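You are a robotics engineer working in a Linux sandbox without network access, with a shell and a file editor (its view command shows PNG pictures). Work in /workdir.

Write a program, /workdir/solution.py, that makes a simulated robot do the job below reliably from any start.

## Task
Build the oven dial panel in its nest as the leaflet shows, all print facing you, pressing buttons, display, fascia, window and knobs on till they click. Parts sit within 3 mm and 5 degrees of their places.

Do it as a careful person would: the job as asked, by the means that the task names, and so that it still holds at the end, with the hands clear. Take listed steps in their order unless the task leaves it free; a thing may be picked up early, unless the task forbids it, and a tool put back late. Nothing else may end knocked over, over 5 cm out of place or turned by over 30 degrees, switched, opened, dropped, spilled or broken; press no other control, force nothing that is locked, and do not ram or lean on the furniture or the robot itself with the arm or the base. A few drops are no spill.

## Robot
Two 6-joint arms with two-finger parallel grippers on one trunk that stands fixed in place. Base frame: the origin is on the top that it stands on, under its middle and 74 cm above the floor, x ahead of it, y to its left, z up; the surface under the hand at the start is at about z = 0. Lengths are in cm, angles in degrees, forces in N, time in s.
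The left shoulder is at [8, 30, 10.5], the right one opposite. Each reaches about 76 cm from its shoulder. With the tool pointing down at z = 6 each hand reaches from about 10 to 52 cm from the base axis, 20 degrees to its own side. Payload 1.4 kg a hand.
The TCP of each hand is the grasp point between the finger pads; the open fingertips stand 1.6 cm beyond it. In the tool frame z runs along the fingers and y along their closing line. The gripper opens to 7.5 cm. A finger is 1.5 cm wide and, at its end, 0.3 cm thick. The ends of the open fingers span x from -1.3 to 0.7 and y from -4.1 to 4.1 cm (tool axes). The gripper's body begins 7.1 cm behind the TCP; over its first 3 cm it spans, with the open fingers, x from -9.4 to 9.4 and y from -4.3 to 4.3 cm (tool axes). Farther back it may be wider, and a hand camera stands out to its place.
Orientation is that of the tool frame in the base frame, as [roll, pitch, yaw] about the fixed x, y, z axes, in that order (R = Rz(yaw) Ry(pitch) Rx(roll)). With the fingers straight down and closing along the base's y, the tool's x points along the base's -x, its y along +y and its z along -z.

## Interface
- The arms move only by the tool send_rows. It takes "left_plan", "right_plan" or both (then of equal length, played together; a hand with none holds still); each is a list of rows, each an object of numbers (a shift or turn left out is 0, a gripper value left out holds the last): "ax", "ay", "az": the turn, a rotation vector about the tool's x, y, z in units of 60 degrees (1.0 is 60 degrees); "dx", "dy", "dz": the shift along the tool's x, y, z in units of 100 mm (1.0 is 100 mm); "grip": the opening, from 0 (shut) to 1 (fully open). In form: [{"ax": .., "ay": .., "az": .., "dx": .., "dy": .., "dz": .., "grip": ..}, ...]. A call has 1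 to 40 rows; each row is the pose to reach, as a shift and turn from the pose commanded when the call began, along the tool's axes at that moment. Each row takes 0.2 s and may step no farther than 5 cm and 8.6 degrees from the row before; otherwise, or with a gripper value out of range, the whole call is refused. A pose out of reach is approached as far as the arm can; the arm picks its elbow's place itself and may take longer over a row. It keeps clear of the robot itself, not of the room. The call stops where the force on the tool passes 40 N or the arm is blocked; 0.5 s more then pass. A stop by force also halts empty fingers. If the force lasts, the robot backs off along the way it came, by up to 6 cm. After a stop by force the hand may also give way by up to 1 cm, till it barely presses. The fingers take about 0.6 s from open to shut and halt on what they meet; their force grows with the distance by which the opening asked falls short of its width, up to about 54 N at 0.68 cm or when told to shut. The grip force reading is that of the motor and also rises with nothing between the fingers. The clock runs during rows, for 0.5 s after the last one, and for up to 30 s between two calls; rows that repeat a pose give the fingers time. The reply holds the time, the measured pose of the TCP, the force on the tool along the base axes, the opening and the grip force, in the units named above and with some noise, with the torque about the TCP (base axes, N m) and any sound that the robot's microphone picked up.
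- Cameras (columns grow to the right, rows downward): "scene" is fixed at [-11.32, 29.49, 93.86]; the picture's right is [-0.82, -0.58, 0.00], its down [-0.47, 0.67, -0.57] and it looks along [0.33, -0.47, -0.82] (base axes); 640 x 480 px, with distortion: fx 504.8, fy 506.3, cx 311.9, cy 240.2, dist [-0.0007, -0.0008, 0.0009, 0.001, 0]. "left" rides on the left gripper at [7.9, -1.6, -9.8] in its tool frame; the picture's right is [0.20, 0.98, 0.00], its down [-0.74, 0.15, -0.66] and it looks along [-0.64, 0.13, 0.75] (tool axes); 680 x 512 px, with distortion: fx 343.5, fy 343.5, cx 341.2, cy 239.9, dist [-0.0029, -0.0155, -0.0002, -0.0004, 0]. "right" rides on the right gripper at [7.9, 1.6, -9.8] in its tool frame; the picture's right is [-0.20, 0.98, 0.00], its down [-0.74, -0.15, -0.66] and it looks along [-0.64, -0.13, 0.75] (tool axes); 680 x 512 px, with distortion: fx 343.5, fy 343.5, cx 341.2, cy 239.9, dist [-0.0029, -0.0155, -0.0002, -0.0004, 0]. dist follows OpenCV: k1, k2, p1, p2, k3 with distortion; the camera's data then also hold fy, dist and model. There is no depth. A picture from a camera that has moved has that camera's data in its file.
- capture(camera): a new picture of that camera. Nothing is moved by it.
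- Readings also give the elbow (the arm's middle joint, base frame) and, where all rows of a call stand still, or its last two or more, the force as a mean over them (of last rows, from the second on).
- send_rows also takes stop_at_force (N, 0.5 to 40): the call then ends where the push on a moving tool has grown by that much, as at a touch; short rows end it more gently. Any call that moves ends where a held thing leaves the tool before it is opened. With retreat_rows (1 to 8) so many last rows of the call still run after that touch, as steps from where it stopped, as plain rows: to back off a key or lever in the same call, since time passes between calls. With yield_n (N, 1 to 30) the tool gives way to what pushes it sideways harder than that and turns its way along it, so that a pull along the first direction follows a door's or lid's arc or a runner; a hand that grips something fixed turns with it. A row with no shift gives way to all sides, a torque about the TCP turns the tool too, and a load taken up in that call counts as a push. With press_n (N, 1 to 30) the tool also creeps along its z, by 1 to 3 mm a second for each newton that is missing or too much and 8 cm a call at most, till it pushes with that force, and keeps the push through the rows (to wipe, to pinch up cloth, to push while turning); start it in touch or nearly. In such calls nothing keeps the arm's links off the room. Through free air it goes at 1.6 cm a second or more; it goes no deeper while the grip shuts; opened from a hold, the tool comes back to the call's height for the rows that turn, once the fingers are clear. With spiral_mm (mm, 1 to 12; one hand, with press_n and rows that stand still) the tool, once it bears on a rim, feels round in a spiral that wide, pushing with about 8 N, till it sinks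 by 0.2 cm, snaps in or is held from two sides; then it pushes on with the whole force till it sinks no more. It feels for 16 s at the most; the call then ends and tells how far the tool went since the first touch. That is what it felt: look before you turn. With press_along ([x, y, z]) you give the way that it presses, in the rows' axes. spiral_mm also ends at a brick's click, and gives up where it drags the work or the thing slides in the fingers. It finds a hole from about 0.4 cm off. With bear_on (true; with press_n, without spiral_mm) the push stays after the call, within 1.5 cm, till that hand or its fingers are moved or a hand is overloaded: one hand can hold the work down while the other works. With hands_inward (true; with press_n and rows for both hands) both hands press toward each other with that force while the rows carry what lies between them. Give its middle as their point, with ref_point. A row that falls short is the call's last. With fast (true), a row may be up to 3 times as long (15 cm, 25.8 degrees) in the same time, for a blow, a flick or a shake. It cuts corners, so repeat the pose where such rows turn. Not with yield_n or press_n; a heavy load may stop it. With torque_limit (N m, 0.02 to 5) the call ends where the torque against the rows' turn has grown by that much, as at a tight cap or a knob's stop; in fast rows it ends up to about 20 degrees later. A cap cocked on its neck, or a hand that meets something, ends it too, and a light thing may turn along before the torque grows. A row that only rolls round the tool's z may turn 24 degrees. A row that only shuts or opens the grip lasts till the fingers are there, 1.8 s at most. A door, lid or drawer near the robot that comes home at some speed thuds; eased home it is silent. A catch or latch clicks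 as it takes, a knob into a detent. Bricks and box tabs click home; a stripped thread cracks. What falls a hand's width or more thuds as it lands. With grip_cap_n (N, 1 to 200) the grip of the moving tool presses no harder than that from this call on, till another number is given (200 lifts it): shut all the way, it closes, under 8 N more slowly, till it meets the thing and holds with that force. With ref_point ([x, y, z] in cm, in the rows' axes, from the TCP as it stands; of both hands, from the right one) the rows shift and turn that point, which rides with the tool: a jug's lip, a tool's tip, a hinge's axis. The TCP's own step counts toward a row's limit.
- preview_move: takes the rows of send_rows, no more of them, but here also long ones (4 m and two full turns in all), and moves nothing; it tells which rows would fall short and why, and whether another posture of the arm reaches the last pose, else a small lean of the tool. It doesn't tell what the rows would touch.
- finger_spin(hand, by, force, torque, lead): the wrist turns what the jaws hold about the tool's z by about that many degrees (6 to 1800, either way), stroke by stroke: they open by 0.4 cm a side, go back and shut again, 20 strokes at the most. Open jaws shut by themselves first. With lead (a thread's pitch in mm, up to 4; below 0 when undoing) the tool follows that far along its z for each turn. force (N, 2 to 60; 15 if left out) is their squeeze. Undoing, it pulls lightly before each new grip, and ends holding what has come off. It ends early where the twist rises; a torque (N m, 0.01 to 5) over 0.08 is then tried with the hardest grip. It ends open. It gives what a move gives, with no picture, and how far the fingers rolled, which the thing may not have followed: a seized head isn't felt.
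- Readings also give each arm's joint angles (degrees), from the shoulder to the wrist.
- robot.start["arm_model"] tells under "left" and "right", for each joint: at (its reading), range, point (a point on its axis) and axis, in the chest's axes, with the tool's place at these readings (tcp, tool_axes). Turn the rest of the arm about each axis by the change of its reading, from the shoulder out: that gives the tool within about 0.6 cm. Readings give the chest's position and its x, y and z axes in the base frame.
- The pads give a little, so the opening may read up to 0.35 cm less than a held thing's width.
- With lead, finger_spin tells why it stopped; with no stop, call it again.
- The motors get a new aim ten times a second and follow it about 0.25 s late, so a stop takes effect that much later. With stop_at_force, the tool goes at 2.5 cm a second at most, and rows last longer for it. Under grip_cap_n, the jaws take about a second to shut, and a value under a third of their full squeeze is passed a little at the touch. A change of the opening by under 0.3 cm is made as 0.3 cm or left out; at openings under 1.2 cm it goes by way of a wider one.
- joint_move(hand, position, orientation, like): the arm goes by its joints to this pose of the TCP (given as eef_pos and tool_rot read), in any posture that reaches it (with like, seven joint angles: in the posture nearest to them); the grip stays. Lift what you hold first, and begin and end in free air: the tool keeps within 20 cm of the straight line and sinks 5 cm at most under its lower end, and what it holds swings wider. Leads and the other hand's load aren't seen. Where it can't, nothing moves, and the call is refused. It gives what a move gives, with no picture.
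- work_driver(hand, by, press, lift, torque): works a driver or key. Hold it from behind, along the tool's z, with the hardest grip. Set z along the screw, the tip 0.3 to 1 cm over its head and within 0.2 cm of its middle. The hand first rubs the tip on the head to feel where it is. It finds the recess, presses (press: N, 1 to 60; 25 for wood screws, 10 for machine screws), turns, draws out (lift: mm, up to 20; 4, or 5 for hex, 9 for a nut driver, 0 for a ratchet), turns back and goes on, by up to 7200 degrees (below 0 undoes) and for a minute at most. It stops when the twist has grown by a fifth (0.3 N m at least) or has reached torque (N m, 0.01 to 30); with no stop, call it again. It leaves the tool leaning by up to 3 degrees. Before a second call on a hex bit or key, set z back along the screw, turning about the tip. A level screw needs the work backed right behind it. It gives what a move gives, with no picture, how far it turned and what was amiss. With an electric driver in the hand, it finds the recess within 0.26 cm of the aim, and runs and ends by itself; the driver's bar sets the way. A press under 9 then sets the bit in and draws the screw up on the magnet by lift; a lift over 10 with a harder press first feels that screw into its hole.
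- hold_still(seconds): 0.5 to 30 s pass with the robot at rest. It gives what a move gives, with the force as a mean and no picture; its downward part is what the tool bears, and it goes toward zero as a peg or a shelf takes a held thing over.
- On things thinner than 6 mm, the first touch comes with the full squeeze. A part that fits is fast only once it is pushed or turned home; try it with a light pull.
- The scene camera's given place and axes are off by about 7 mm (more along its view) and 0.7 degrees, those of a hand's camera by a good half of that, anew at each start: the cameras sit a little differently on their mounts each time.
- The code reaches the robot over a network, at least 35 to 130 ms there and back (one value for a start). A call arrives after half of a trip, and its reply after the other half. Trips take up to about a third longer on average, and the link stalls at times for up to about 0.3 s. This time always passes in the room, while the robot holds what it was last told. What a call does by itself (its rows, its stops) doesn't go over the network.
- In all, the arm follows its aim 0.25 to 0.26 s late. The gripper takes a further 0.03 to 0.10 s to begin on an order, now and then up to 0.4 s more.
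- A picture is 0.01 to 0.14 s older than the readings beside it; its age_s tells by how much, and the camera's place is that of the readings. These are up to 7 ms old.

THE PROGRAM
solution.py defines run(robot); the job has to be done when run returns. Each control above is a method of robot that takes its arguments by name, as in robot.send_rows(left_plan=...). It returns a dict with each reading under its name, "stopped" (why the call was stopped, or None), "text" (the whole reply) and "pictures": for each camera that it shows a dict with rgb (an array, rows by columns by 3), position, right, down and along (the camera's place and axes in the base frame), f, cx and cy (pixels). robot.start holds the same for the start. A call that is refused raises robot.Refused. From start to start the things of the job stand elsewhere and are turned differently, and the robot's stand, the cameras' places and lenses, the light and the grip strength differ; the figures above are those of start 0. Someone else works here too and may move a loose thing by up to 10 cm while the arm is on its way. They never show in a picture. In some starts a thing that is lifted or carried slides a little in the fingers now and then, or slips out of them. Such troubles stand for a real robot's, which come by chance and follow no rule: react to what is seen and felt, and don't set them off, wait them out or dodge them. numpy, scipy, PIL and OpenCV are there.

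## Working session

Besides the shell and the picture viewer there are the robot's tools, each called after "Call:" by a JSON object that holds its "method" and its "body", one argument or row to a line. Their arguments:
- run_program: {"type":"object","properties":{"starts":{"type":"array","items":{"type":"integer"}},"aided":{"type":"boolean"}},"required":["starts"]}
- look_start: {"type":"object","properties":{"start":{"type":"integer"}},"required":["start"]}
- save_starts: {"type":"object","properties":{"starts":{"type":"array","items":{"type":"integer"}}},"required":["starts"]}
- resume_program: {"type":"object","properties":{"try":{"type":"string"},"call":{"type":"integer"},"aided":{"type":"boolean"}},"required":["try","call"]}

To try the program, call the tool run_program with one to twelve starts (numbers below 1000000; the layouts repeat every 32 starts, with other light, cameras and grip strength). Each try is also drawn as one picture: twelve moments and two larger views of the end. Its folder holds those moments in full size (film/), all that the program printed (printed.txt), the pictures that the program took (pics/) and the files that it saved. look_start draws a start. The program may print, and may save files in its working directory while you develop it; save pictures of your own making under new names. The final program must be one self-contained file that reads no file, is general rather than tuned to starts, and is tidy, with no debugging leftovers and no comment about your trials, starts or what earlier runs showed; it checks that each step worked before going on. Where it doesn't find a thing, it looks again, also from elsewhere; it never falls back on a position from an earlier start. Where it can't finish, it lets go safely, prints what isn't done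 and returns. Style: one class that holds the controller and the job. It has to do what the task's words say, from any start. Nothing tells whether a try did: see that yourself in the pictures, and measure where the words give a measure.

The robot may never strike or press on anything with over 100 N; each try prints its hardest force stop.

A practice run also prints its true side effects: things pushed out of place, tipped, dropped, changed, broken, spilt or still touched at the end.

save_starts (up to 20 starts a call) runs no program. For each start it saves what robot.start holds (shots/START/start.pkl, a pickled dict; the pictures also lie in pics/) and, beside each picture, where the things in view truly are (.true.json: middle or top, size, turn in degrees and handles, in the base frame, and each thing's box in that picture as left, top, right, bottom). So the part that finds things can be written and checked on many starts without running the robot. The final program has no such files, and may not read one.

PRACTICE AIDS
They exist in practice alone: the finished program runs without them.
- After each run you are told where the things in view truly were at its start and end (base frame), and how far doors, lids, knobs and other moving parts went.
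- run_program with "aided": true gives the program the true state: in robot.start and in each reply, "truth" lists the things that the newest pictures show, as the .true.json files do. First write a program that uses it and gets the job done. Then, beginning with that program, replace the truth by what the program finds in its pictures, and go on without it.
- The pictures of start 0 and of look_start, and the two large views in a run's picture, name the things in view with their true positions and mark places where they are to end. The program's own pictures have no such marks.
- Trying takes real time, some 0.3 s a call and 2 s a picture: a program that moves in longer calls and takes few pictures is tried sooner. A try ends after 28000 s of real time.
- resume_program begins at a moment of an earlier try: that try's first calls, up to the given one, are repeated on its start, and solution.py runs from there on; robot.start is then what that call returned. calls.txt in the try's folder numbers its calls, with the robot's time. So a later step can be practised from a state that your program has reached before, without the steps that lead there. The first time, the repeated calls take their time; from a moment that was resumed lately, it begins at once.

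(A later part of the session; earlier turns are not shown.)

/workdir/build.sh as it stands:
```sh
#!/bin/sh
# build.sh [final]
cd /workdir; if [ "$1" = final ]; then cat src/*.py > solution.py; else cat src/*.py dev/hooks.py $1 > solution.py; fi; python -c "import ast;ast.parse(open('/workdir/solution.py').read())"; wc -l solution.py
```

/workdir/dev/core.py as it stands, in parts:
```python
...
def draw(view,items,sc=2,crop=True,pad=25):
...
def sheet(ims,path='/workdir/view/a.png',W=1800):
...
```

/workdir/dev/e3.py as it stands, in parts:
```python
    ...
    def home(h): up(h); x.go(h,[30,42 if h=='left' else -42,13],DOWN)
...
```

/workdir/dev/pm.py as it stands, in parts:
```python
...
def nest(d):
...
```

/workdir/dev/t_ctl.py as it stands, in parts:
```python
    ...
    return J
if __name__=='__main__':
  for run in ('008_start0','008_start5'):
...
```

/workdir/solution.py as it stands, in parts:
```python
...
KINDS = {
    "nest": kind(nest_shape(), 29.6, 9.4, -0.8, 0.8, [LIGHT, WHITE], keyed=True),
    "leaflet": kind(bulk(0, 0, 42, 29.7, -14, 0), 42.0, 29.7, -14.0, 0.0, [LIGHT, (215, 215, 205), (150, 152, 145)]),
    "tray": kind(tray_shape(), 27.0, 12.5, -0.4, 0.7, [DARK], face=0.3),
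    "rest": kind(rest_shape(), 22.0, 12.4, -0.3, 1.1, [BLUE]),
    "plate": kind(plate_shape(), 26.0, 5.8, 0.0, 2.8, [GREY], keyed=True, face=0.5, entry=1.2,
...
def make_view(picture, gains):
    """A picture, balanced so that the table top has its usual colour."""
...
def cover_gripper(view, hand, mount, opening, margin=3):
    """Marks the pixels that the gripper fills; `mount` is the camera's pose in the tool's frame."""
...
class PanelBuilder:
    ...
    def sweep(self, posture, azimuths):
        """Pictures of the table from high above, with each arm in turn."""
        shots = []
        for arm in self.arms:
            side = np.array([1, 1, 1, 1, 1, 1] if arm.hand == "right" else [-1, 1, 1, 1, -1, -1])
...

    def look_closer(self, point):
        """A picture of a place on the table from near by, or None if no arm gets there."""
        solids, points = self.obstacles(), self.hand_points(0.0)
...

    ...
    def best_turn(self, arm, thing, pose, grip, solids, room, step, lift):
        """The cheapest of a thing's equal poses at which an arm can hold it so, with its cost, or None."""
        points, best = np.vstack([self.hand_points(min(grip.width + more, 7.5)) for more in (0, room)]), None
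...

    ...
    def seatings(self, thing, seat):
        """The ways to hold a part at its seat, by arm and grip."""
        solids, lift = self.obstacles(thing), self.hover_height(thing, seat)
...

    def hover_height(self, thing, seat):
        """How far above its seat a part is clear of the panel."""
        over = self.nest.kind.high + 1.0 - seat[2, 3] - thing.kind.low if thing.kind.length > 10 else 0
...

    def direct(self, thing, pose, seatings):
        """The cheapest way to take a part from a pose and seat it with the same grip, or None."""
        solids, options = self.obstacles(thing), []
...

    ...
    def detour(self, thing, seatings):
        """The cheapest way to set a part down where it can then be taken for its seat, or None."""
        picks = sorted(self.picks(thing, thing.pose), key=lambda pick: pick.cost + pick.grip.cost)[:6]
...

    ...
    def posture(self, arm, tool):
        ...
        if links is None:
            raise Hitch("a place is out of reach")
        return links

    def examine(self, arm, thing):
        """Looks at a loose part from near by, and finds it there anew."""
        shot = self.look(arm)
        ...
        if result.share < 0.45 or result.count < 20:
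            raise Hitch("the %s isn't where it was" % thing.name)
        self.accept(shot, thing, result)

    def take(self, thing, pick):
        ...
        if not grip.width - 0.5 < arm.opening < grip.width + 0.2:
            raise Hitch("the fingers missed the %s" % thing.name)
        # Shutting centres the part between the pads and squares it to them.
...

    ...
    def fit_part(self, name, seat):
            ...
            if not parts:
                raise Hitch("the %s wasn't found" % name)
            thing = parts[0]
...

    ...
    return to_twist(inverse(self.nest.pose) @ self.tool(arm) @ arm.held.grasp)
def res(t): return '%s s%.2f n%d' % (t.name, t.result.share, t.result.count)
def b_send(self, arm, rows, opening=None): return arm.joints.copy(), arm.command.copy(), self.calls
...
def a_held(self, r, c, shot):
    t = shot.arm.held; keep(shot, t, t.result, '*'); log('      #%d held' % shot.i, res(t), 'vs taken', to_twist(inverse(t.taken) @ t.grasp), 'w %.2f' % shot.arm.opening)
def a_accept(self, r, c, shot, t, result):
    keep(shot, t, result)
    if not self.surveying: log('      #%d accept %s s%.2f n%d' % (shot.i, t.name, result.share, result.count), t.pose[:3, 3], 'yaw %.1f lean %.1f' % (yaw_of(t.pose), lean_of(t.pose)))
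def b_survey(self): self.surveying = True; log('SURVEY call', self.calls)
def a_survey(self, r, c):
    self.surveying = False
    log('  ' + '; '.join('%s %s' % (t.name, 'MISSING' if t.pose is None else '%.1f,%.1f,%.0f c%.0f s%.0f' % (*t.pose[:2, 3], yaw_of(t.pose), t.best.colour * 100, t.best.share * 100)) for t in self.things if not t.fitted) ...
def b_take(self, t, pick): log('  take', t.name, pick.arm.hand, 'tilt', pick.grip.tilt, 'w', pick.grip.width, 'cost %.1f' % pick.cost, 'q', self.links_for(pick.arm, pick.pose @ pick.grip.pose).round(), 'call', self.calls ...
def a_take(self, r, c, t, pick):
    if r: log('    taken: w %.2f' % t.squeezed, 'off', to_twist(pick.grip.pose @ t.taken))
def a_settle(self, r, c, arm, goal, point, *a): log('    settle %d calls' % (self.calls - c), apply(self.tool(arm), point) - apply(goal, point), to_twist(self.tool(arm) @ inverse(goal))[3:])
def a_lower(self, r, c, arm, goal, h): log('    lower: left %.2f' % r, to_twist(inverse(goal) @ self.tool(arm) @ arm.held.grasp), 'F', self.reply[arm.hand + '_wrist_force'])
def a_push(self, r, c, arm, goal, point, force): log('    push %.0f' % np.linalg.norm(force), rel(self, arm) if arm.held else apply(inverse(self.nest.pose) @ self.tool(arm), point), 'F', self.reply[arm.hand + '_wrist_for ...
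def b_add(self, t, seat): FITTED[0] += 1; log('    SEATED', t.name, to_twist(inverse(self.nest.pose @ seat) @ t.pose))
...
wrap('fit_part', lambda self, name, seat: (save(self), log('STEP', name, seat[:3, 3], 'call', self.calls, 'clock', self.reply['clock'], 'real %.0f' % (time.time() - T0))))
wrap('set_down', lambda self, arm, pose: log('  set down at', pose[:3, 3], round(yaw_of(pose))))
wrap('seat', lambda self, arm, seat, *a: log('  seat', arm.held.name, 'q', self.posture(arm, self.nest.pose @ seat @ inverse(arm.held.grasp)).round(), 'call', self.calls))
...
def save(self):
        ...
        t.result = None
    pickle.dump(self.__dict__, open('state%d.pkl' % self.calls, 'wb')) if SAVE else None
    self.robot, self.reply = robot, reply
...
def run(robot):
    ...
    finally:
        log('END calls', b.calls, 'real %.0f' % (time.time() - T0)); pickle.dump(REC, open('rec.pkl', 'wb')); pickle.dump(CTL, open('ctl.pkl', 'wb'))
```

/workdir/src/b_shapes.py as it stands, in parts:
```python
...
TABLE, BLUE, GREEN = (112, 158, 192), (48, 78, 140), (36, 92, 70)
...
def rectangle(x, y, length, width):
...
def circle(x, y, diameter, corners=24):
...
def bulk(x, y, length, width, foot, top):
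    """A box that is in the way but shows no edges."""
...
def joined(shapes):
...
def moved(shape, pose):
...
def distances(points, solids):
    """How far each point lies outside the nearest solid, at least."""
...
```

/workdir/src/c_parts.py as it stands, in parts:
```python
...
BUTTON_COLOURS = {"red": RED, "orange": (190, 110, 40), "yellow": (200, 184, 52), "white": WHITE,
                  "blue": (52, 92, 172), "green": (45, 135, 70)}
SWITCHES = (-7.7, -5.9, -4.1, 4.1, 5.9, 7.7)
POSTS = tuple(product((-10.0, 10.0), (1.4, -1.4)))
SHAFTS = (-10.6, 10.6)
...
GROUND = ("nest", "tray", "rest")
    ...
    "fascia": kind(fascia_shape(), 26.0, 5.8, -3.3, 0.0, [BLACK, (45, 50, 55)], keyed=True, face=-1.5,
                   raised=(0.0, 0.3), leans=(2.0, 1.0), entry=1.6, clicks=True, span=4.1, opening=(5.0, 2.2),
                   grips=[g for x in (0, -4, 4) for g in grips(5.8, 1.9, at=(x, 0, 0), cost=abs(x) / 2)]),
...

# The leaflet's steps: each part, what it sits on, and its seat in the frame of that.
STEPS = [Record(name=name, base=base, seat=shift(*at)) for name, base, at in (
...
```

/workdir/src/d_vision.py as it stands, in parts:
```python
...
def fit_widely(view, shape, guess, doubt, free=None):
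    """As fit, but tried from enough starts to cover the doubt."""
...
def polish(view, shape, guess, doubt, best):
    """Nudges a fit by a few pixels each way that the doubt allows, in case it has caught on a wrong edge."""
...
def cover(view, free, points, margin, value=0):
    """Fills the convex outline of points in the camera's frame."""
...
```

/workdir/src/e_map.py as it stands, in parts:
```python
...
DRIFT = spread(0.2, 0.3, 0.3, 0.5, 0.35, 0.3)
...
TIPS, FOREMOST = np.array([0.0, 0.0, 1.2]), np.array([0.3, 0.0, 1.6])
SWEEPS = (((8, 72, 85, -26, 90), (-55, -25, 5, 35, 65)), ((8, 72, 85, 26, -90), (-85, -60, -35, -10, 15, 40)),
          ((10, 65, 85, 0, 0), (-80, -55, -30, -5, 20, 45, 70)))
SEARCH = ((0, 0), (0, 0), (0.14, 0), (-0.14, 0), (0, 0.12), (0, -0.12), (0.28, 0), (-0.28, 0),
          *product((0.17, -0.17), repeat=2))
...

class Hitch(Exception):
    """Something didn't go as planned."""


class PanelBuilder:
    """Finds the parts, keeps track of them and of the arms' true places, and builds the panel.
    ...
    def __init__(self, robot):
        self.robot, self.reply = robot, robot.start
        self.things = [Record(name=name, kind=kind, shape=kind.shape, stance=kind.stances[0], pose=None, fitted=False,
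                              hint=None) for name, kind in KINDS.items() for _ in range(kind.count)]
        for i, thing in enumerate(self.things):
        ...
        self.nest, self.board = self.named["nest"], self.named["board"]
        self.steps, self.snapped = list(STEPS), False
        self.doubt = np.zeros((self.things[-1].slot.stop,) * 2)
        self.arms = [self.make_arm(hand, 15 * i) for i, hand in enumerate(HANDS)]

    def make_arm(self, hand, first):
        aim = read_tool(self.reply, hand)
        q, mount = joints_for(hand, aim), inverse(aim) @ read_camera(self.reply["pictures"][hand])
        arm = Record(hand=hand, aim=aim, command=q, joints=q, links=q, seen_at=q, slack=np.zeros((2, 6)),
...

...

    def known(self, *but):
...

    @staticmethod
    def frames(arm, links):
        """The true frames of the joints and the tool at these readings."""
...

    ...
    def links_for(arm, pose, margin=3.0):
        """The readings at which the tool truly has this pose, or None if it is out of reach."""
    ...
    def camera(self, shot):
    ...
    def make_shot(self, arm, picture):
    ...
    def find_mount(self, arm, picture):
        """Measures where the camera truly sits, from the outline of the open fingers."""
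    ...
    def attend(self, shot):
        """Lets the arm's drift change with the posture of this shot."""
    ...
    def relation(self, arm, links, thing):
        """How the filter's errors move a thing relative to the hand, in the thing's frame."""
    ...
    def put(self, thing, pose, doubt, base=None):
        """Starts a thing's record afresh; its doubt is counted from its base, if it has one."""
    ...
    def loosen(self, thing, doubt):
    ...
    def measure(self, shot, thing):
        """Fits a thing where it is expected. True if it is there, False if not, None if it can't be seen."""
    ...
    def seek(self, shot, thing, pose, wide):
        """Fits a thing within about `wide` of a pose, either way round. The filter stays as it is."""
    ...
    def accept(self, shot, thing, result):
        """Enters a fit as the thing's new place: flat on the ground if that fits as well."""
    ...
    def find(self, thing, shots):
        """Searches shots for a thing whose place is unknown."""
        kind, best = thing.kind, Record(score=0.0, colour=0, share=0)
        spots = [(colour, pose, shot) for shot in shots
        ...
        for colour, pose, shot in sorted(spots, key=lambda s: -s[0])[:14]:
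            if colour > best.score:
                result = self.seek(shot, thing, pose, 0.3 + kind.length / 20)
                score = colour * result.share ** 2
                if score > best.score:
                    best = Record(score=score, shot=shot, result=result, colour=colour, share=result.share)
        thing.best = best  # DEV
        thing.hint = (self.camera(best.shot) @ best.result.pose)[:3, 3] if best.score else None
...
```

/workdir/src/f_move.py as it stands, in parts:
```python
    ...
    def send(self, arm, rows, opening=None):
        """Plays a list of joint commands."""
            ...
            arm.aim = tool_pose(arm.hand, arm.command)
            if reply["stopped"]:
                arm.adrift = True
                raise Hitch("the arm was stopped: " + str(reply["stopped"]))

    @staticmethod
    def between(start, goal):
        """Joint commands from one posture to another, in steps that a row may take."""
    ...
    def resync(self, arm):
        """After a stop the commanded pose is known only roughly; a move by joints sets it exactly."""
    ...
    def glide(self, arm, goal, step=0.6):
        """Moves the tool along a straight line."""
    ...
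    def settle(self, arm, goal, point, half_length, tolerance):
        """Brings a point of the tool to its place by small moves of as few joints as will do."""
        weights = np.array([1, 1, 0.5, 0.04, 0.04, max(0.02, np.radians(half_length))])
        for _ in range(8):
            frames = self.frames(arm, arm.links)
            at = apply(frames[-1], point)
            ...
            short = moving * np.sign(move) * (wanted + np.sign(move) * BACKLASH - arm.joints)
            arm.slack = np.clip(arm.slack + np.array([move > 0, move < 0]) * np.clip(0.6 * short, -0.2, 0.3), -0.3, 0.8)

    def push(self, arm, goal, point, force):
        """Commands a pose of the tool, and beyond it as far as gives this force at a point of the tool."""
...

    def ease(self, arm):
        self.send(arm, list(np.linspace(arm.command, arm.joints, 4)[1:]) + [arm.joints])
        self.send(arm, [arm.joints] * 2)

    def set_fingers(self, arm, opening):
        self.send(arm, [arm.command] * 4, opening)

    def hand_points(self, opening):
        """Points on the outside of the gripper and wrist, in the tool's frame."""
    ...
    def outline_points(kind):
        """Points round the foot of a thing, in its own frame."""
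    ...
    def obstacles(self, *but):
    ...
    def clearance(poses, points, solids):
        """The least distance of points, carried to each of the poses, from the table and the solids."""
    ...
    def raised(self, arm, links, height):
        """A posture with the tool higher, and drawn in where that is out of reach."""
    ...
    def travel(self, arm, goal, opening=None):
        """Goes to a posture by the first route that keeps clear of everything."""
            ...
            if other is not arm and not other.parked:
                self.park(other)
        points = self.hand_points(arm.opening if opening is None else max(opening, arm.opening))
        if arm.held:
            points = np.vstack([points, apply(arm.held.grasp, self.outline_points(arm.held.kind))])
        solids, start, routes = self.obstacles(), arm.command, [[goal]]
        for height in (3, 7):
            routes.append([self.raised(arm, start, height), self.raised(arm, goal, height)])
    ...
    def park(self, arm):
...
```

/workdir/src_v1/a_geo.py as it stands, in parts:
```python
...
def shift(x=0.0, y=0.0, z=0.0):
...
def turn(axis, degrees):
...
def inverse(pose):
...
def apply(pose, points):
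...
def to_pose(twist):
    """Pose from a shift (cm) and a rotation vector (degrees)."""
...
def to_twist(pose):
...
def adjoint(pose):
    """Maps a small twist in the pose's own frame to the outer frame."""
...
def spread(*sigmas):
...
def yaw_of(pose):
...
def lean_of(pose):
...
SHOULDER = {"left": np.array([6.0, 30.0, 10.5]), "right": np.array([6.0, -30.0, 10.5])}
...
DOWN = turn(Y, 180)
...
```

```bash
cd /workdir && python - <<'E'
import re
p='src/c_parts.py'; s=open(p).read()
i=s.index("# The leaflet's steps")
s=s[:i]+'''# The leaflet's steps: each part, what it sits on, and its seat in the nest's frame.
STEPS = [Record(name=name, base=base, seat=shift(*at)) for name, base, at in (
    ("plate", "nest", (0, 0, 0)), *(("spacer", "nest", (x, y, 2.1)) for x, y in POSTS), ("board", "nest", (0, 0, 2.26)),
    *((name, "board", (x, 0, 4.48)) for name, x in zip(BUTTON_COLOURS, SWITCHES)), ("display", "board", (0, 0, 3.71)),
    ("fascia", "nest", (0, 0, 4.1)), ("window", "nest", (0, 0, 4.8)),
    *(("knob", "board", (x, 0, 6.0)) for x in SHAFTS))]
'''
s=s.replace("entry=1.6, clicks=True, span=4.1","entry=0.65, clicks=True, span=4.1")
open(p,'w').write(s)

p='src/e_map.py'; s=open(p).read()
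s=s.replace('''pose=None, fitted=False,
                              hint=None) for name''','''pose=None, seat=None,
                              hint=None, last=None) for name''')
s=s.replace('''        self.steps, self.snapped = list(STEPS), False
''','''        self.nest.seat = np.eye(4)
        self.steps, self.snapped, self.unheard, self.refuted = list(STEPS), False, [], []
''')
s=s.replace('''    @staticmethod
    def frames(arm, links):''','''    def loose(self, *but):
        return [thing for thing in self.known(*but) if thing.kind.grips and thing.seat is None]

    @staticmethod
    def frames(arm, links):''')
s=s.replace('''            if colour > best.score:
                result = self.seek(shot, thing, pose, 0.3 + kind.length / 20)
                score = colour * result.share ** 2
                if score > best.score:
                    best = Record(score=score, shot=shot, result=result, colour=colour, share=result.share)
''','''            trust = 0.4 ** sum(name == thing.name and np.hypot(*(at - pose[:2, 3])) < 1.5 for name, at in self.refuted)
            if colour * trust > best.rank:
                result = self.seek(shot, thing, pose, 0.3 + kind.length / 20)
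                score = colour * result.share ** 2
                if score * trust > best.rank:
                    best = Record(score=score, rank=score * trust, shot=shot, result=result)
                    best.colour, best.share = colour, result.share  # DEV
''')
s=s.replace("kind, best = thing.kind, Record(score=0.0, colour=0, share=0)","kind, best = thing.kind, Record(score=0.0, rank=0.0)\n        best.colour = best.share = 0  # DEV")
open(p,'w').write(s)

p='src/f_move.py'; s=open(p).read()
s=s.replace('''            if reply["stopped"]:
                arm.adrift = True
                raise Hitch("the arm was stopped: " + str(reply["stopped"]))
''','''            arm.adrift |= bool(reply["stopped"])
            if arm.held and arm.opening < arm.held.squeezed - 0.45:
                thing, arm.held = arm.held, None
                thing.last = apply(self.tool(arm), thing.grasp[:3, 3]) * [1, 1, 0]
                raise Hitch("the %s slipped out of the fingers" % thing.name)
            if reply["stopped"]:
                raise Hitch("the arm was stopped: " + str(reply["stopped"]))
''')
s=s.replace('''        """Brings a point of the tool to its place by small moves of as few joints as will do."""''','''        """Brings a point of the tool to its place by small moves of as few joints as will do; returns their number."""''')
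s=s.replace('''        for _ in range(8):
            frames = self.frames(arm, arm.links)''','''        for moves in range(8):
            frames = self.frames(arm, arm.links)''')
s=s.replace('''-0.2, 0.3), -0.3, 0.8)
''','''-0.2, 0.3), -0.3, 0.8)
        return moves
''')
s=s.replace('''    def ease(self, arm):
        self.send(arm, list(np.linspace(arm.command, arm.joints, 4)[1:]) + [arm.joints])
        self.send(arm, [arm.joints] * 2)
''','''    def ease(self, arm):
        """Takes the push off. What remains of it bends the arm a little."""
        self.send(arm, list(np.linspace(arm.command, arm.joints, 4)[1:]) + [arm.joints])
        self.send(arm, [arm.joints] * 2)
        self.doubt[arm.drift, arm.drift] += DRIFT / 3
''')
s=s.replace('''        solids, start, routes = self.obstacles(), arm.command, [[goal]]
''','''        solids, start, routes = self.obstacles() + LOW_THINGS, arm.command, [[goal]]
''')
open(p,'w').write(s)
p='src/e_map.py'; s=open(p).read()
s=s.replace('''

class Hitch''','''LOW_THINGS = bulk(0, 0, 400, 400, -9, 2.0).solids  # what may lie anywhere on the table


class Hitch''',1)
open(p,'w').write(s)
E
cat > src/g_plan.py <<'E'

    # ------------------------------------------------------------ looking

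    def shoot(self, arm):
        shot = self.make_shot(arm, self.robot.capture(camera=arm.hand)["pictures"][arm.hand])
        self.attend(shot)
        return shot

    @staticmethod
    def blanked(view, kind, pose):
        """The view's usable pixels, less those that a thing hides; its pose is in the camera's frame."""
        outline = circle(0, 0, kind.width, 12) if kind.round else rectangle(0, 0, kind.length, kind.width)
        free = np.ones_like(view.free)
        cover(view, free, apply(pose, [(x, y, z) for x, y in outline for z in (kind.low, min(kind.high, 1.1))]), 3)
        if kind.opening:
            cover(view, free, apply(pose, [(x, y, 0) for x, y in rectangle(0, 0, *kind.opening) * 0.9]), 0, 1)
        return free * view.free

    def look(self, arm):
        """Takes a picture and lets the landmarks in it tell where the hand is."""
        shot = self.shoot(arm)
        view = shot.view
        if arm.held:
            self.measure_held(shot)
            view.free = self.blanked(view, arm.held.kind, inverse(arm.mount) @ arm.held.grasp)
        free, eye = view.free, inverse(self.camera(shot))
        for thing in self.loose():
            view.free = self.blanked(view, thing.kind, eye @ thing.pose)
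        marks = [thing for thing in self.known() if thing.name in GROUND or thing is self.board and thing.seat is not None]
        shot.shows = [thing.name for thing in marks if self.measure(shot, thing)]
        view.free = free
        return shot

    @staticmethod
    def measure_held(shot):
        """Measures how the part sits in the fingers, and whether it has slid there."""
        arm, thing = shot.arm, shot.arm.held
        guess = inverse(arm.mount) @ thing.taken
        result = fit_widely(shot.view, thing.shape, guess, thing.taken_doubt)
        slid = polish(shot.view, thing.shape, guess, thing.slid_doubt,
                      fit_widely(shot.view, thing.shape, guess, thing.slid_doubt))
        thing.result, thing.slid = result, slid  # DEV
        if slid.share > 0.4 and slid.count > 1.15 * result.count + 3:
            thing.taken = thing.grasp = arm.mount @ slid.pose
        elif result.share > 0.3:
            thing.grasp = arm.mount @ result.pose

    def sweep(self, posture, azimuths):
        """Pictures of the table from high above, with each arm in turn."""
        shots = []
        for arm in self.arms:
            side = np.array([1, 1, 1, 1, 1, 1] if arm.hand == "right" else [-1, 1, 1, 1, -1, -1])
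            for azimuth in azimuths:
                goal = side * [azimuth, *posture]
                arm.parked = False
                self.send(arm, self.between(arm.command, goal) + [goal] * 2, 0.0)
                shots.append(self.shoot(arm))
            self.park(arm)
        return shots

    def look_closer(self, point):
        """A picture of a place on the table from near by, or None if no arm gets there."""
        solids, points = self.obstacles(), self.hand_points(0.0)
        for arm in sorted(self.arms, key=lambda arm: np.linalg.norm(SHOULDER[arm.hand] - point)):
            azimuth = yaw_of(np.outer(point - SHOULDER[arm.hand], X))
            for lean, roll, back in product((0, 15, 30, 45), (90, -90, 0), (11, 16)):
                pose = shift(*point) @ turn(Z, azimuth) @ turn(Y, -lean) @ turn(Z, roll) @ DOWN @ shift(z=-back)
                links = self.links_for(arm, pose)
                if links is not None and self.clearance(pose, points, solids)[0] > 3:
                    self.travel(arm, links, 0.0)
                    return self.look(arm)
        return None

    def missing(self):
        return [thing for thing in self.things if thing.pose is None]

    def survey(self):
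        """Finds afresh all that isn't in the panel, looking from more places while something is missing."""
        shots = []
        for posture, azimuths in SWEEPS:
            for arm in self.arms:
                if not arm.parked and self.nest.pose is not None:
                    self.park(arm)
            shots += self.sweep(posture, azimuths)
            if len(shots) == 2 * len(azimuths):
                for thing in self.known(self.named["leaflet"]):
                    if thing.seat is None:
                        thing.last, thing.pose = thing.pose[:3, 3], None
                for shot in shots if self.nest.pose is not None else ():
                    self.attend(shot)
                    self.measure(shot, self.nest)
            for thing in self.missing():
                if thing is self.nest or self.nest.pose is not None:
                    (self.find_leaflet if thing.name == "leaflet" else self.find)(thing, shots)
            for thing in self.missing():
                for point in (thing.hint, thing.last):
                    closer = thing.pose is None and point is not None and self.look_closer(point)
                    if closer:
                        shots.append(closer)
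                        self.find(thing, [closer])
            if not self.missing():
                return

    # ------------------------------------------------------------ choosing how to take and place a part

    def seat_of(self, step):
        """Where a step's part belongs. The fascia has to fit both the plate and the board's buttons."""
        board = self.nest.pose if self.board.seat is None else self.board.pose @ inverse(self.board.seat)
        share = 1.0 if step.base == "board" else 0.5 if step.name == "fascia" else 0.0
        return self.nest.pose @ to_pose(share * to_twist(inverse(self.nest.pose) @ board)) @ step.seat

    def hover_height(self, thing, step):
        """How far above its seat a part is clear of the panel."""
        top = max(other.seat[2, 3] + other.kind.high for other in self.things if other.seat is not None)
        over = top + 1.0 - step.seat[2, 3] - thing.kind.low if thing.kind.length > 10 else 0
        return max(over, thing.kind.entry + 2.0)

    def best_turn(self, arm, thing, pose, grip, solids, room, step, lift):
        """The cheapest of a thing's equal poses at which an arm can hold it so, with its cost, or None."""
        points, best = np.vstack([self.hand_points(min(grip.width + more, 7.5)) for more in (0, room)]), None
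        for yaw in range(0, 360, step if thing.kind.round else 360 if thing.kind.keyed else 180):
            tool = pose @ turn(Z, yaw) @ grip.pose
            links = self.links_for(arm, tool)
            if links is None or self.links_for(arm, shift(z=lift) @ tool) is None:
                continue
            gap = min(distances(apply(shift(z=up) @ tool, points), solids).min() for up in (0, 1.5, 3))
            if gap < 0.03 or apply(tool, points)[:, 2].min() < 0.03:
                continue
            cost = (3 * max(0, 0.5 - gap) + max(0, 55 - links[2]) / 20 + max(0, abs(links[5]) - 100) / 15
                    + max(0, links[2] - 130) / 15 + abs(links[5]) / 400 + (lean_of(tool @ DOWN) / 40) ** 2)
            if best is None or cost < best.cost:
                best = Record(arm=arm, grip=grip, pose=pose, turn=turn(Z, yaw), cost=cost)
        return best

    def picks(self, thing):
        solids = self.obstacles(thing)
        found = (self.best_turn(arm, thing, thing.pose, grip, solids, 1.5, 15, 3.0)
                 for arm, grip in product(self.arms, thing.kind.grips))
        return sorted(filter(None, found), key=lambda pick: pick.cost + pick.grip.cost)

    def seatings(self, thing, step):
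        """The ways to hold a part at its seat, by arm and grip."""
        solids = self.obstacles(thing, *self.on_nest())
        found = (self.best_turn(arm, thing, self.seat_of(step), grip, solids, 0.5, 90, self.hover_height(thing, step))
                 for arm, grip in product(self.arms, thing.kind.grips) if grip.tilt <= 15)
        return list(filter(None, found))

    def direct(self, thing, pose, seatings):
        """The cheapest way to take a part from a pose and seat it with the same grip, or None."""
        solids, options = self.obstacles(thing), []
        for place in seatings:
            pick = self.best_turn(place.arm, thing, pose, place.grip, solids, 1.5, 15, 3.0)
            if pick:
                options.append(Record(thing=thing, pick=pick, place=place, seats=True,
                                      cost=pick.cost + place.cost + 2 * place.grip.cost))
        return cheapest(options)

    def free_spots(self, thing, near):
        """Level poses on the bare table with room round them, those nearest to some points first."""
        kind, (x, y) = thing.kind, self.nest.pose[:2, 3]
        poses = [shift(x + dx, y + dy, -kind.low) @ turn(Z, yaw) for dx in range(-15, 19, 3) for dy in range(-39, 40, 3)
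                 for yaw in ([0] if kind.round else range(0, 360, 30))]
        poses.sort(key=lambda pose: sum(np.sum((pose[:2, 3] - at[:2]) ** 2) for at in near))
        solids, points = self.obstacles(thing), self.outline_points(kind) + [0, 0, 0.15]
        solids = [planes[abs(planes[:, 2]) < 0.9] for planes in solids]
        return (pose for pose in poses if distances(apply(pose, points), solids).min() > 3.0)

    def detour(self, thing, picks):
        """The cheapest way to set a part down where it can then be taken for its seat, or None."""
        seatings = self.seatings(thing, next(step for step in self.steps if step.name == thing.name))
        if not picks:
            return None
        near = [SHOULDER[way.arm.hand] + 22 * X for way in (cheapest(seatings), picks[0]) if way]
        solids, options = self.obstacles(thing), []
        for pose in islice(self.free_spots(thing, near), 400):
            for pick in picks[:6]:
                place = self.best_turn(pick.arm, thing, pose, pick.grip, solids, 1.0, 30, 3.0)
                if place:
                    onward = self.direct(thing, pose, seatings)
                    cost = 2 + pick.cost + pick.grip.cost + place.cost + (onward.cost if onward else 20)
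                    options.append(Record(thing=thing, pick=pick, place=place, seats=False, cost=cost))
                    break
            if sum(option.cost < 22 for option in options) >= (4 if thing.kind.round else 20):
                break
        return cheapest(options)

    def near(self, thing, margin, above=-1.0):
        """The loose parts whose foot comes within a margin of a thing's outline and is higher than its own."""
        kind = thing.kind
        solids = moved(bulk(0, 0, kind.length + 2 * margin, kind.width + 2 * margin, kind.low + above, 20),
                       thing.pose).solids
        return [other for other in self.loose(thing)
                if distances(apply(other.pose, self.outline_points(other.kind)), solids).min() < 0]

    def on_nest(self):
        return self.near(self.nest, 0.8)

    def plan(self, step):
        """What to do next for a step: seat its part, or set it or what is in the way down elsewhere."""
        parts = [thing for thing in self.loose() if thing.name == step.name]
        if not parts:
            raise Hitch("the %s wasn't found" % step.name)
        ways = []
        for thing in self.on_nest() or parts:
            for other in self.near(thing, 0.0, 0.5) if thing.kind.length > 10 else ():
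                if other.pose[2, 3] > thing.pose[2, 3] + thing.kind.low:
                    ways.append(self.detour(other, self.picks(other)))
        if not any(ways):
            ways = [self.detour(thing, self.picks(thing)) for thing in self.on_nest()]
        if not any(ways):
            ways = [self.direct(thing, thing.pose, self.seatings(thing, step)) for thing in parts]
            if not any(way and way.cost < 4 for way in ways):
                ways += [self.detour(thing, self.picks(thing)) for thing in parts]
        if not any(ways):
            ways = [self.detour(other, self.picks(other)) for other in self.near(parts[0], 3.0)]
        if not any(ways):
            raise Hitch("there is no way to take the %s" % step.name)
        return cheapest(ways)
E
cat > src/h_job.py <<'E'

    # ------------------------------------------------------------ taking, setting down and seating

    def posture(self, arm, tool):
        links = self.links_for(arm, tool, 0.5)
        if links is None:
            raise Hitch("a place is out of reach")
        return links

    def examine(self, arm, thing):
        """Looks at a loose part from near by, and finds it there anew."""
        shot = self.look(arm)
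        result = self.seek(shot, thing, thing.pose, 0.6)
        thing.result = result  # DEV
        if result.share < 0.45 or result.count < 20:
            self.refuted.append((thing.name, thing.pose[:2, 3]))
            raise Hitch("the %s isn't where it was" % thing.name)
        self.accept(shot, thing, result)

    def take(self, thing, pick):
        """Grips a part and lifts it. False if it lies so differently that the grip has to be planned anew."""
        arm, grip = pick.arm, pick.grip

        def goal(height):
            return thing.pose @ shift(z=height) @ pick.turn @ grip.pose

        self.travel(arm, self.posture(arm, shift(z=3.0) @ goal(0)), min(grip.width + 1.5, 7.5))
        self.examine(arm, thing)
        change = to_twist(inverse(pick.pose) @ thing.pose)
        if np.linalg.norm(change[:3]) > 1.5 or np.linalg.norm(change[3:]) > 15:
            return False
        self.glide(arm, goal(1.8))
        if not self.measure(self.look(arm), thing):
            self.examine(arm, thing)
        self.settle(arm, goal(1.6), TIPS, grip.width / 2, 0.2)
        self.glide(arm, goal(0))
        if self.above(arm, goal(0), TIPS) > 0.6:
            raise Hitch("the fingers met something over the %s" % thing.name)
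        self.settle(arm, goal(0), TIPS, grip.width / 2, 0.07)
        self.set_fingers(arm, 0.0)
        if not grip.width - 0.5 < arm.opening < grip.width + 0.2:
            raise Hitch("the fingers missed the %s" % thing.name)
        # Shutting centres the part between the pads and squares it to them.
        thing.pose = thing.pose @ pick.turn
        slope, lever = self.relation(arm, arm.links, thing), adjoint(grip.pose @ shift(*TIPS))
        off = to_twist(inverse(thing.pose @ grip.pose) @ self.tool(arm)) * [1, 0, 1, 0, 1, 0]
        thing.taken = thing.grasp = inverse(grip.pose @ to_pose(off))
        thing.taken_doubt = slope @ self.doubt @ slope.T / 2 + lever @ spread(0.05, 0.05, 0.05, 0.7, 2.5, 0.7) @ lever.T
        thing.slid_doubt = thing.taken_doubt + lever @ spread(0.25, 0, 0.3, 0, 8, 0) @ lever.T
        thing.grip, thing.squeezed = grip, arm.opening
        arm.held, thing.pose = thing, None
        self.glide(arm, shift(z=3.0) @ self.tool(arm))
        return True

    def above(self, arm, goal, point):
        """How much higher a point of the tool is than at the goal."""
        return (apply(self.tool(arm), point) - apply(goal, point))[2]

    def lower(self, arm, goal, point, height):
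        """Lowers the tool in stages till it reaches a pose or something bears it; returns the height that is left."""
        for stage in np.linspace(height, -0.1, int(height / 0.7) + 2)[1:]:
            self.glide(arm, shift(z=stage) @ goal, 0.3)
            left = self.above(arm, goal, point)
            if left > stage + 0.25:
                break
        return left

    def release(self, arm, room):
        """Opens the fingers and lifts them clear."""
        thing, arm.held = arm.held, None
        self.put(thing, self.tool(arm) @ thing.grasp, spread(0.3, 0.3, 0.2, 3, 3, 3))
        self.set_fingers(arm, thing.grip.width + room)
        self.glide(arm, shift(z=3.0) @ self.tool(arm))

    def set_down(self, arm, pose):
        thing = arm.held
        self.travel(arm, self.posture(arm, shift(z=3.0) @ pose @ inverse(thing.grasp)))
        self.look(arm)
        self.glide(arm, shift(z=1.2) @ pose @ inverse(thing.grasp))
        self.lower(arm, pose @ inverse(thing.grasp), TIPS, 1.2)
        self.ease(arm)
        self.release(arm, 1.5)
        self.examine(arm, thing)

    def insert(self, arm, step, turned):
        """Pushes the held part into its seat, trying beside it where it meets something. True if it clicked."""
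        thing, kind = arm.held, arm.held.kind

        def goal(height, offset=(0, 0)):
            return self.seat_of(step) @ turned @ shift(z=height) @ inverse(thing.grasp) @ shift(*offset)

        def foot():
            return apply(thing.grasp, [0, 0, kind.low])

        hover = self.hover_height(thing, step)
        self.travel(arm, self.posture(arm, goal(hover)))
        self.look(arm)
        self.glide(arm, goal(hover - 0.5))
        for offset in SEARCH:
            self.glide(arm, goal(kind.entry + 0.5, offset))
            for _ in range(3):
                if not {"nest", "board"} & set(self.look(arm).shows):
                    raise Hitch("the panel can't be seen")
                if not self.settle(arm, goal(kind.entry + 0.25, offset), foot(), kind.length / 2, 0.05):
                    break
            self.snapped = False
            left = self.lower(arm, goal(0, offset), foot(), kind.entry + 0.25)
            for force in (12, 22, 30) if kind.clicks else (6, 12)[:1 + (left > 0.15)]:
                if not self.snapped:
                    self.push(arm, goal(max(left - 0.5, min(left, 0.1)), offset), foot(), -force * Z)
            self.ease(arm)
            if kind.entry + 0.25 > self.above(arm, goal(0), foot()) > 0.15:
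                self.look(arm)
            if self.above(arm, goal(0), foot()) < (0.4 if self.snapped else 0.25):
                return self.snapped
            self.glide(arm, shift(z=kind.entry + 1.2 - self.above(arm, goal(0), foot())) @ self.tool(arm))
        raise Hitch("the %s doesn't go in" % thing.name)

    def press(self, arm, thing):
        """Presses on a part with the fingertips. True if it clicks."""
        tool = self.tool(arm)
        goal = shift(*(apply(thing.pose, [0, 0, thing.kind.high]) - apply(tool, FOREMOST))) @ tool
        self.set_fingers(arm, thing.kind.span)
        self.glide(arm, shift(z=0.6) @ goal)
        self.settle(arm, shift(z=0.4) @ goal, FOREMOST, 0.0, 0.1)
        self.snapped = False
        self.lower(arm, goal, FOREMOST, 0.4)
        for force in (12, 22, 30):
            if not self.snapped:
                self.push(arm, goal, FOREMOST, -force * Z)
        self.ease(arm)
        self.glide(arm, shift(z=2.0) @ self.tool(arm))
        self.set_fingers(arm, thing.grip.width + 0.6)
        return self.snapped

    def height_seen(self, arm, thing, step, turned):
        """How far above its seat a picture shows a part, or None if it doesn't show it there."""
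        shot, tip = self.look(arm), 8 / max(thing.kind.length, 4)
        self.put(thing, self.seat_of(step) @ turned, spread(0.07, 0.07, 0.4, 1.5, tip, tip), self.named[step.base])
        return (inverse(self.seat_of(step)) @ thing.pose)[2, 3] if self.measure(shot, thing) else None

    def seat(self, arm, step, turned):
        """Fits the held part, lets go, and checks that it is home."""
        thing = arm.held
        clicked = self.insert(arm, step, turned)
        self.release(arm, 0.6)
        height = self.height_seen(arm, thing, step, turned)
        if thing.kind.clicks and not clicked and height is not None:
            clicked = self.press(arm, thing)
            height = self.height_seen(arm, thing, step, turned)
        if not clicked and (height is None or height > 0.35):
            raise Hitch("the %s isn't in its seat" % thing.name)
        if thing.kind.clicks and not clicked:
            self.unheard.append(thing.name)
        self.add_to_panel(thing, step)

    def add_to_panel(self, thing, step):
        """Makes a fitted part one with the landmark that it sits on. To the other landmark it only hides things."""
        base = self.named[step.base]
        play = spread(0.07, 0.07, 0.05, 0.4, 0.15, 0.3) if thing is self.board else np.zeros((6, 6))
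        self.put(thing, base.pose @ inverse(base.seat) @ step.seat, play, base)
        thing.seat = step.seat
        for landmark in (self.nest, self.board):
            if landmark.seat is not None and landmark is not thing:
                shape = moved(thing.shape, inverse(landmark.seat) @ step.seat)
                shows = landmark is base and thing is not self.board
                shape.edges = shape.edges[shows & np.any(shape.edges[:, 24:27] != TABLE, axis=1)]
                landmark.shape = joined([landmark.shape, shape])
        if step.base == "board" or step.name == "fascia":
            self.loosen(self.board, spread(0.04, 0.04, 0.01, 0, 0, 0.15))
        self.steps.remove(step)

    # ------------------------------------------------------------ the job

    def advance(self):
        """Takes one part, and seats it or sets it down in a better place."""
        step = self.steps[0]
        way = self.plan(step)
        if self.take(way.thing, way.pick):
            if way.seats:
                self.seat(way.pick.arm, step, way.place.turn)
            else:
                self.set_down(way.pick.arm, way.place.pose @ way.place.turn)

    def withdraw(self, arm):
        """Lifts a hand clear, sets down what it holds, and parks it."""
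        if not arm.held and arm.grip == 0 and arm.opening > 0.3:
            self.set_fingers(arm, arm.opening + 1.0)
        up = self.raised(arm, arm.links, 4.0 if self.tool(arm)[2, 3] < 11 else 0.0)
        self.glide(arm, self.tool(arm, up))
        if arm.adrift:
            self.resync(arm)
        if arm.held:
            way = self.detour(arm.held, [Record(arm=arm, grip=arm.held.grip, cost=0.0)])
            if way is None:
                raise Hitch("there is no room for the %s" % arm.held.name)
            self.set_down(arm, way.place.pose @ way.place.turn)
        self.park(arm)

    def clear_hands(self):
        for arm in self.arms:
            if not arm.parked:
                self.withdraw(arm)

    def build(self):
        for arm in self.arms:
            self.find_mount(arm, self.robot.start["pictures"][arm.hand])
        lost, tries, reason = True, 0, None
        while self.steps and tries < 10:
            left = len(self.steps)
            try:
                if lost:
                    self.clear_hands()
                    self.survey()
                lost = False
                self.advance()
            except (Hitch, self.robot.Refused) as hitch:
                lost, reason = True, hitch
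                self.hitched(hitch)  # DEV
            tries = tries + 1 if len(self.steps) == left else 0
        for _ in range(3):
            try:
                self.clear_hands()
            except (Hitch, self.robot.Refused):
                continue
        if self.steps:
            print("Not fitted: %s (%s)." % (", ".join(step.name for step in self.steps), reason))
        if self.unheard:
            print("In place, but no click was heard: %s." % ", ".join(self.unheard))


def run(robot):
    PanelBuilder(robot).build()
E
python - <<'E'
p='/workdir/src/e_map.py'; s=open(p).read()
s=s.replace('''

class Hitch''','''

def cheapest(options):
    return min(filter(None, options), key=lambda option: option.cost, default=None)


class Hitch''',1)
open(p,'w').write(s)
p='/workdir/src/h_job.py'; s=open(p).read()
s=s.replace("self.steps.remove(step)","self.steps.pop(0)")
open(p,'w').write(s)
E
```

```text
(no output)
```

```bash
cd /workdir && python - <<'E'
p='/workdir/src/g_plan.py'; s=open(p).read()
s=s.replace('''        ways = []
        for thing in self.on_nest() or parts:
            for other in self.near(thing, 0.0, 0.5) if thing.kind.length > 10 else ():
                if other.pose[2, 3] > thing.pose[2, 3] + thing.kind.low:
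                    ways.append(self.detour(other, self.picks(other)))
''','''        ways = [self.detour(other, self.picks(other)) for thing in self.on_nest() or parts if thing.kind.length > 10
                for other in self.near(thing, 0.0, 0.5)]
''')
open(p,'w').write(s)
p='/workdir/src/f_move.py'; s=open(p).read()
s=s.replace('''                self.park(other)
        points =''','''                self.park(other)
        if arm.adrift:
            self.resync(arm)
        points =''')
open(p,'w').write(s)
p='/workdir/src/h_job.py'; s=open(p).read()
s=s.replace('''        if arm.adrift:
            self.resync(arm)
''','')
open(p,'w').write(s)
E
cat > dev/hooks.py <<'E'


# ---------------------------------------------------------------- DEV HOOKS (not part of the final file)
import pickle, traceback, time, zlib, sys, os
np.set_printoptions(precision=2, suppress=True, linewidth=200)
LOGF = None; REC = []; CTL = []; NOTES = []
RESUME = None; STOP_AFTER = None
def log(*a): print(*a, file=LOGF, flush=True)
def wrap(name, before=None, after=None):
    f = getattr(PanelBuilder, name); static = isinstance(PanelBuilder.__dict__[name], staticmethod)
    def g(self, *a, **k):
        c = before(self, *a, **k) if before else None
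        r = f(*a, **k) if static else f(self, *a, **k)
        if after: after(self, r, c, *a, **k)
        return r
    setattr(PanelBuilder, name, g)
def res(t, r=None): r = r or t.result; return '%s s%.2f n%d' % (t.name, r.share, r.count)
def b_send(self, arm, rows, opening=None): return arm.joints.copy(), arm.command.copy(), self.calls
def a_send(self, r, c, arm, rows, opening=None):
    CTL.append((arm.hand, sys._getframe(2).f_code.co_name, c[0], c[1], rows[-1], arm.joints.copy(), len(rows), arm.held and arm.held.name))
def b_note(self, arm, reply):
    extra = [l for l in reply['text'].split('\n') if not l.startswith(('left', 'right', 'clock', 'chest'))]
    if extra: log('      TEXT', extra, 'call', self.calls)
def a_shot(self, r, c, arm, picture):
    r.i = len(REC); REC.append(dict(hand=arm.hand, jpg=cv2.imencode('.jpg', picture['rgb'], [1, 95])[1], meta={k: v for k, v in picture.items() if k != 'rgb'}, opening=arm.opening, mount=arm.mount, fits=[], cam=self.camera(r), call=self.calls, links=r.links))
def keep(self, shot, t, result, tag=''):
    REC[shot.i]['fits'].append((t.name + tag, result.pose, result.share, result.count, len(STEPS) - len(self.steps)))
def a_measure(self, r, c, shot, t):
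    if t.result.count:
        keep(self, shot, t, t.result)
        if not self.surveying and t.name not in ('tray', 'rest'): log('      #%d' % shot.i, res(t), r, 'moved', to_twist(inverse(c) @ t.result.pose))
def b_measure(self, shot, t): return inverse(self.camera(shot)) @ t.pose
def a_held(self, r, c, shot):
    t = shot.arm.held; keep(self, shot, t, t.result, '*'); slid = t.taken is not c
    log('      #%d held' % shot.i, res(t), '| s%.2f n%d' % (t.slid.share, t.slid.count), 'SLID' if slid else 'vs taken', to_twist(inverse(c) @ t.grasp), 'w %.2f' % shot.arm.opening)
    if slid: NOTES.append('slid ' + t.name)
def a_accept(self, r, c, shot, t, result):
    keep(self, shot, t, result)
    if not self.surveying: log('      #%d accept %s s%.2f n%d' % (shot.i, t.name, result.share, result.count), t.pose[:3, 3], 'yaw %.1f lean %.1f' % (yaw_of(t.pose), lean_of(t.pose)))
def b_survey(self): self.surveying = True; log('SURVEY call', self.calls, 'shot', len(REC))
def a_survey(self, r, c):
    self.surveying = False
    log('  ' + '; '.join('%s %s' % (t.name, 'MISSING' if t.pose is None else '%.1f,%.1f,%.0f c%.0f s%.0f' % (*t.pose[:2, 3], yaw_of(t.pose), t.best.colour * 100, t.best.share * 100)) for t in self.things if t.seat is None and (t.pose is None or getattr(t, 'best', None))))
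def b_take(self, t, pick): log('  take', t.name, t.pose[:3, 3], pick.arm.hand, 'tilt', pick.grip.tilt, 'w', pick.grip.width, 'cost %.1f' % pick.cost, 'q', self.links_for(pick.arm, pick.pose @ pick.turn @ pick.grip.pose).round(), 'call', self.calls)
def a_take(self, r, c, t, pick):
    if r: log('    taken: w %.2f' % t.squeezed, 'off', to_twist(pick.grip.pose @ t.taken))
    else: log('    REPLAN'); NOTES.append('replan ' + t.name)
def a_settle(self, r, c, arm, goal, point, *a): log('    settle %d calls' % (self.calls - c), apply(self.tool(arm), point) - apply(goal, point), to_twist(self.tool(arm) @ inverse(goal))[3:])
def a_lower(self, r, c, arm, goal, point, h): log('    lower: left %.2f' % r, apply(self.tool(arm), point) - apply(goal, point), to_twist(self.tool(arm) @ inverse(goal))[3:], 'F', self.reply[arm.hand + '_wrist_force'])
def where(self, arm):
    if arm.held: return to_twist(inverse(self.seat_of(self.steps[0])) @ self.tool(arm) @ arm.held.grasp)
    return apply(inverse(self.seat_of(self.steps[0])) @ self.tool(arm), FOREMOST)
def a_push(self, r, c, arm, goal, point, force): log('    push %.0f' % np.linalg.norm(force), where(self, arm), 'F', self.reply[arm.hand + '_wrist_force'])
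def a_ease(self, r, c, arm): log('    eased', where(self, arm)[:3], 'F', self.reply[arm.hand + '_wrist_force'])
def b_add(self, t, step): log('    SEATED', t.name, to_twist(inverse(self.seat_of(step)) @ t.pose))
def hitched(self, h):
    log('HITCH', h, 'call', self.calls, 'shot', len(REC), 'in', '>'.join(f.name for f in traceback.extract_tb(h.__traceback__) if f.name != 'g')); NOTES.append('H:%s' % str(h)[:60]); self.surveying = False
    if len([n for n in NOTES if n.startswith('H:')]) >= MAX_HITCHES: raise RuntimeError('hitches')
PanelBuilder.hitched = hitched
def b_advance(self):
    if STOP_AFTER is not None and len(STEPS) - len(self.steps) >= STOP_AFTER: raise RuntimeError('stop')
    save(self); log('STEP', self.steps[0].name, self.steps[0].seat[:3, 3], 'call', self.calls, 'clock', self.reply['clock'], 'real %.0f cpu %.0f' % (time.time() - T0, time.process_time()))
wrap('send', b_send, a_send); wrap('note', b_note); wrap('make_shot', None, a_shot); wrap('measure', b_measure, a_measure); wrap('measure_held', lambda self, shot: shot.arm.held.taken, a_held)
wrap('accept', None, a_accept); wrap('survey', b_survey, a_survey); wrap('take', b_take, a_take); wrap('settle', lambda self, *a: self.calls, a_settle)
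wrap('lower', None, a_lower); wrap('push', None, a_push); wrap('ease', None, a_ease); wrap('add_to_panel', b_add); wrap('advance', b_advance)
wrap('set_down', lambda self, arm, pose: log('  set down at', pose[:3, 3], round(yaw_of(pose))))
wrap('seat', lambda self, arm, step, turned: log('  seat', arm.held.name, 'q', self.posture(arm, self.seat_of(step) @ turned @ inverse(arm.held.grasp)).round(), 'call', self.calls))
wrap('press', lambda self, arm, t: (log('  PRESS', t.name), NOTES.append('press ' + t.name)))
wrap('height_seen', None, lambda self, r, c, *a: log('    height seen', r and round(r, 2)))
wrap('resync', None, lambda self, r, c, arm: log('    resync', arm.joints - arm.command))
def save(self):
    for t in self.things:
        if getattr(t, 'best', None): t.best.shot = t.best.result = None
        t.result = t.slid = None
    os.makedirs('states', exist_ok=True)
    d = {k: v for k, v in self.__dict__.items() if k != 'robot'}; d['reply'] = {k: v for k, v in self.reply.items() if k != 'pictures'}
    open('state%d.pkl' % self.calls, 'wb').write(zlib.compress(pickle.dumps(d), 1))
def load(b, path):
    b.__dict__.update(pickle.loads(zlib.decompress(open(path, 'rb').read()))); b.steps = STEPS[len(STEPS) - len(b.steps):]
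    for t in b.things:
        if t.shape is t.kind.shape: t.shape = KINDS[t.name].shape
        t.kind = KINDS[t.name]
class Counting:
    def __init__(s, robot): s.r = robot; s.start = robot.start; s.Refused = robot.Refused; s.b = None
    def __getattr__(s, k):
        f = getattr(s.r, k)
        def g(**kw):
            s.b.calls += 1; return f(**kw)
        return g
MAX_HITCHES = 6
def run(robot):
    global LOGF, T0
    LOGF = open('log.txt', 'w'); T0 = time.time(); c = Counting(robot)
    if RESUME:
        b = c.b = PanelBuilder.__new__(PanelBuilder); b.robot = c; load(b, RESUME); b.find_mount = lambda *a: 1; c.start = dict(pictures=dict(left=0, right=0))
        b.survey = lambda: b.__dict__.pop('survey'); b.clear_hands = lambda: b.__dict__.pop('clear_hands')
    else:
        b = c.b = PanelBuilder(c); b.calls = 0; b.surveying = False
    try: b.build()
    except Exception as e: log(traceback.format_exc()[-900:]); print('FAILED', repr(e), len(b.steps), 'left')
    finally:
        log('END calls', b.calls, 'real %.0f cpu %.0f' % (time.time() - T0, time.process_time())); pickle.dump(REC, open('rec.pkl', 'wb')); pickle.dump(CTL, open('ctl.pkl', 'wb'))
        print('; '.join(NOTES))
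E
sed -i "/os.makedirs('states'/d" dev/hooks.py
cat > dev/rv.py <<'E'
"""rv.py RUN_start idx[:name|:raw|:x,y,w,h];.. [scale]  -- draws recorded fits"""
from core import *
def shape_of(name,parts):
    s=KINDS[name.strip('*')].shape
    if name=='nest' or name=='board' and parts>5:
        own=np.eye(4) if name=='nest' else STEPS[5].seat; L=[s]
        for st in STEPS[0 if name=='nest' else 6:parts]:
            m=moved(KINDS[st.name].shape,inverse(own)@st.seat); m.edges=m.edges[(st.base==name and st.name!='board')&np.any(m.edges[:,24:27]!=TABLE,axis=1)]; L.append(m)
        s=joined(L)
    return s
def rec(run): return pickle.load(open(f'/workdir/runs/{run}/rec.pkl','rb'))
def view_of(r,grip=True):
    p=dict(r['meta']); p['rgb']=cv2.imdecode(r['jpg'],1); v=make_view(p,np.ones(3))
    if grip: cover_gripper(v,r['hand'],r['mount'],r['opening'])
    return v
if __name__=='__main__':
    R=rec(sys.argv[1]); sc=float(sys.argv[3]) if len(sys.argv)>3 else 1.3; ims=[]
    for spec in sys.argv[2].split(';' if ';' in sys.argv[2] or ':' in sys.argv[2] else ','):
        if not spec: continue
        i,*o=spec.split(':'); r=R[int(i)]; raw='raw' in o; v=view_of(r,not raw)
        names=[x for x in o if x.strip('*') in KINDS]; box=[x for x in o if ',' in x]
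        items=[] if raw else [(shape_of(f[0],f[4] if isinstance(f[4],int) else 0),f[1]) for f in r['fits'] if not names or f[0] in names]
        im=draw(v,items,sc,crop=bool(names) and not box)
        if box: x,y,w,h=(np.array(box[0].split(','),int)*sc).astype(int); im=im[y:y+h,x:x+w].copy()
        cv2.putText(im,i,(3,14),0,.5,(0,255,255)); ims.append(im)
    sheet(ims)
E
./build.sh; python -m pyflakes solution.py 2>&1 | head; sed -n 1,200p dev/sv.py | head -3
```

```text
1646 solution.py
python3.13: No module named pyflakes
from core import *
exec(compile(''.join(open(f).read() for f in sorted(glob.glob('/workdir/src/[e-z]_*.py'))),'cls','exec'))
NAME={'plate':'grey back plate','board':'dial board','fascia':'black fascia','display':'digit display','spacer':'brass spacer','knob':'silver-topped knob',**{c:c+' button' for c in BUTTON_COLOURS}}
```

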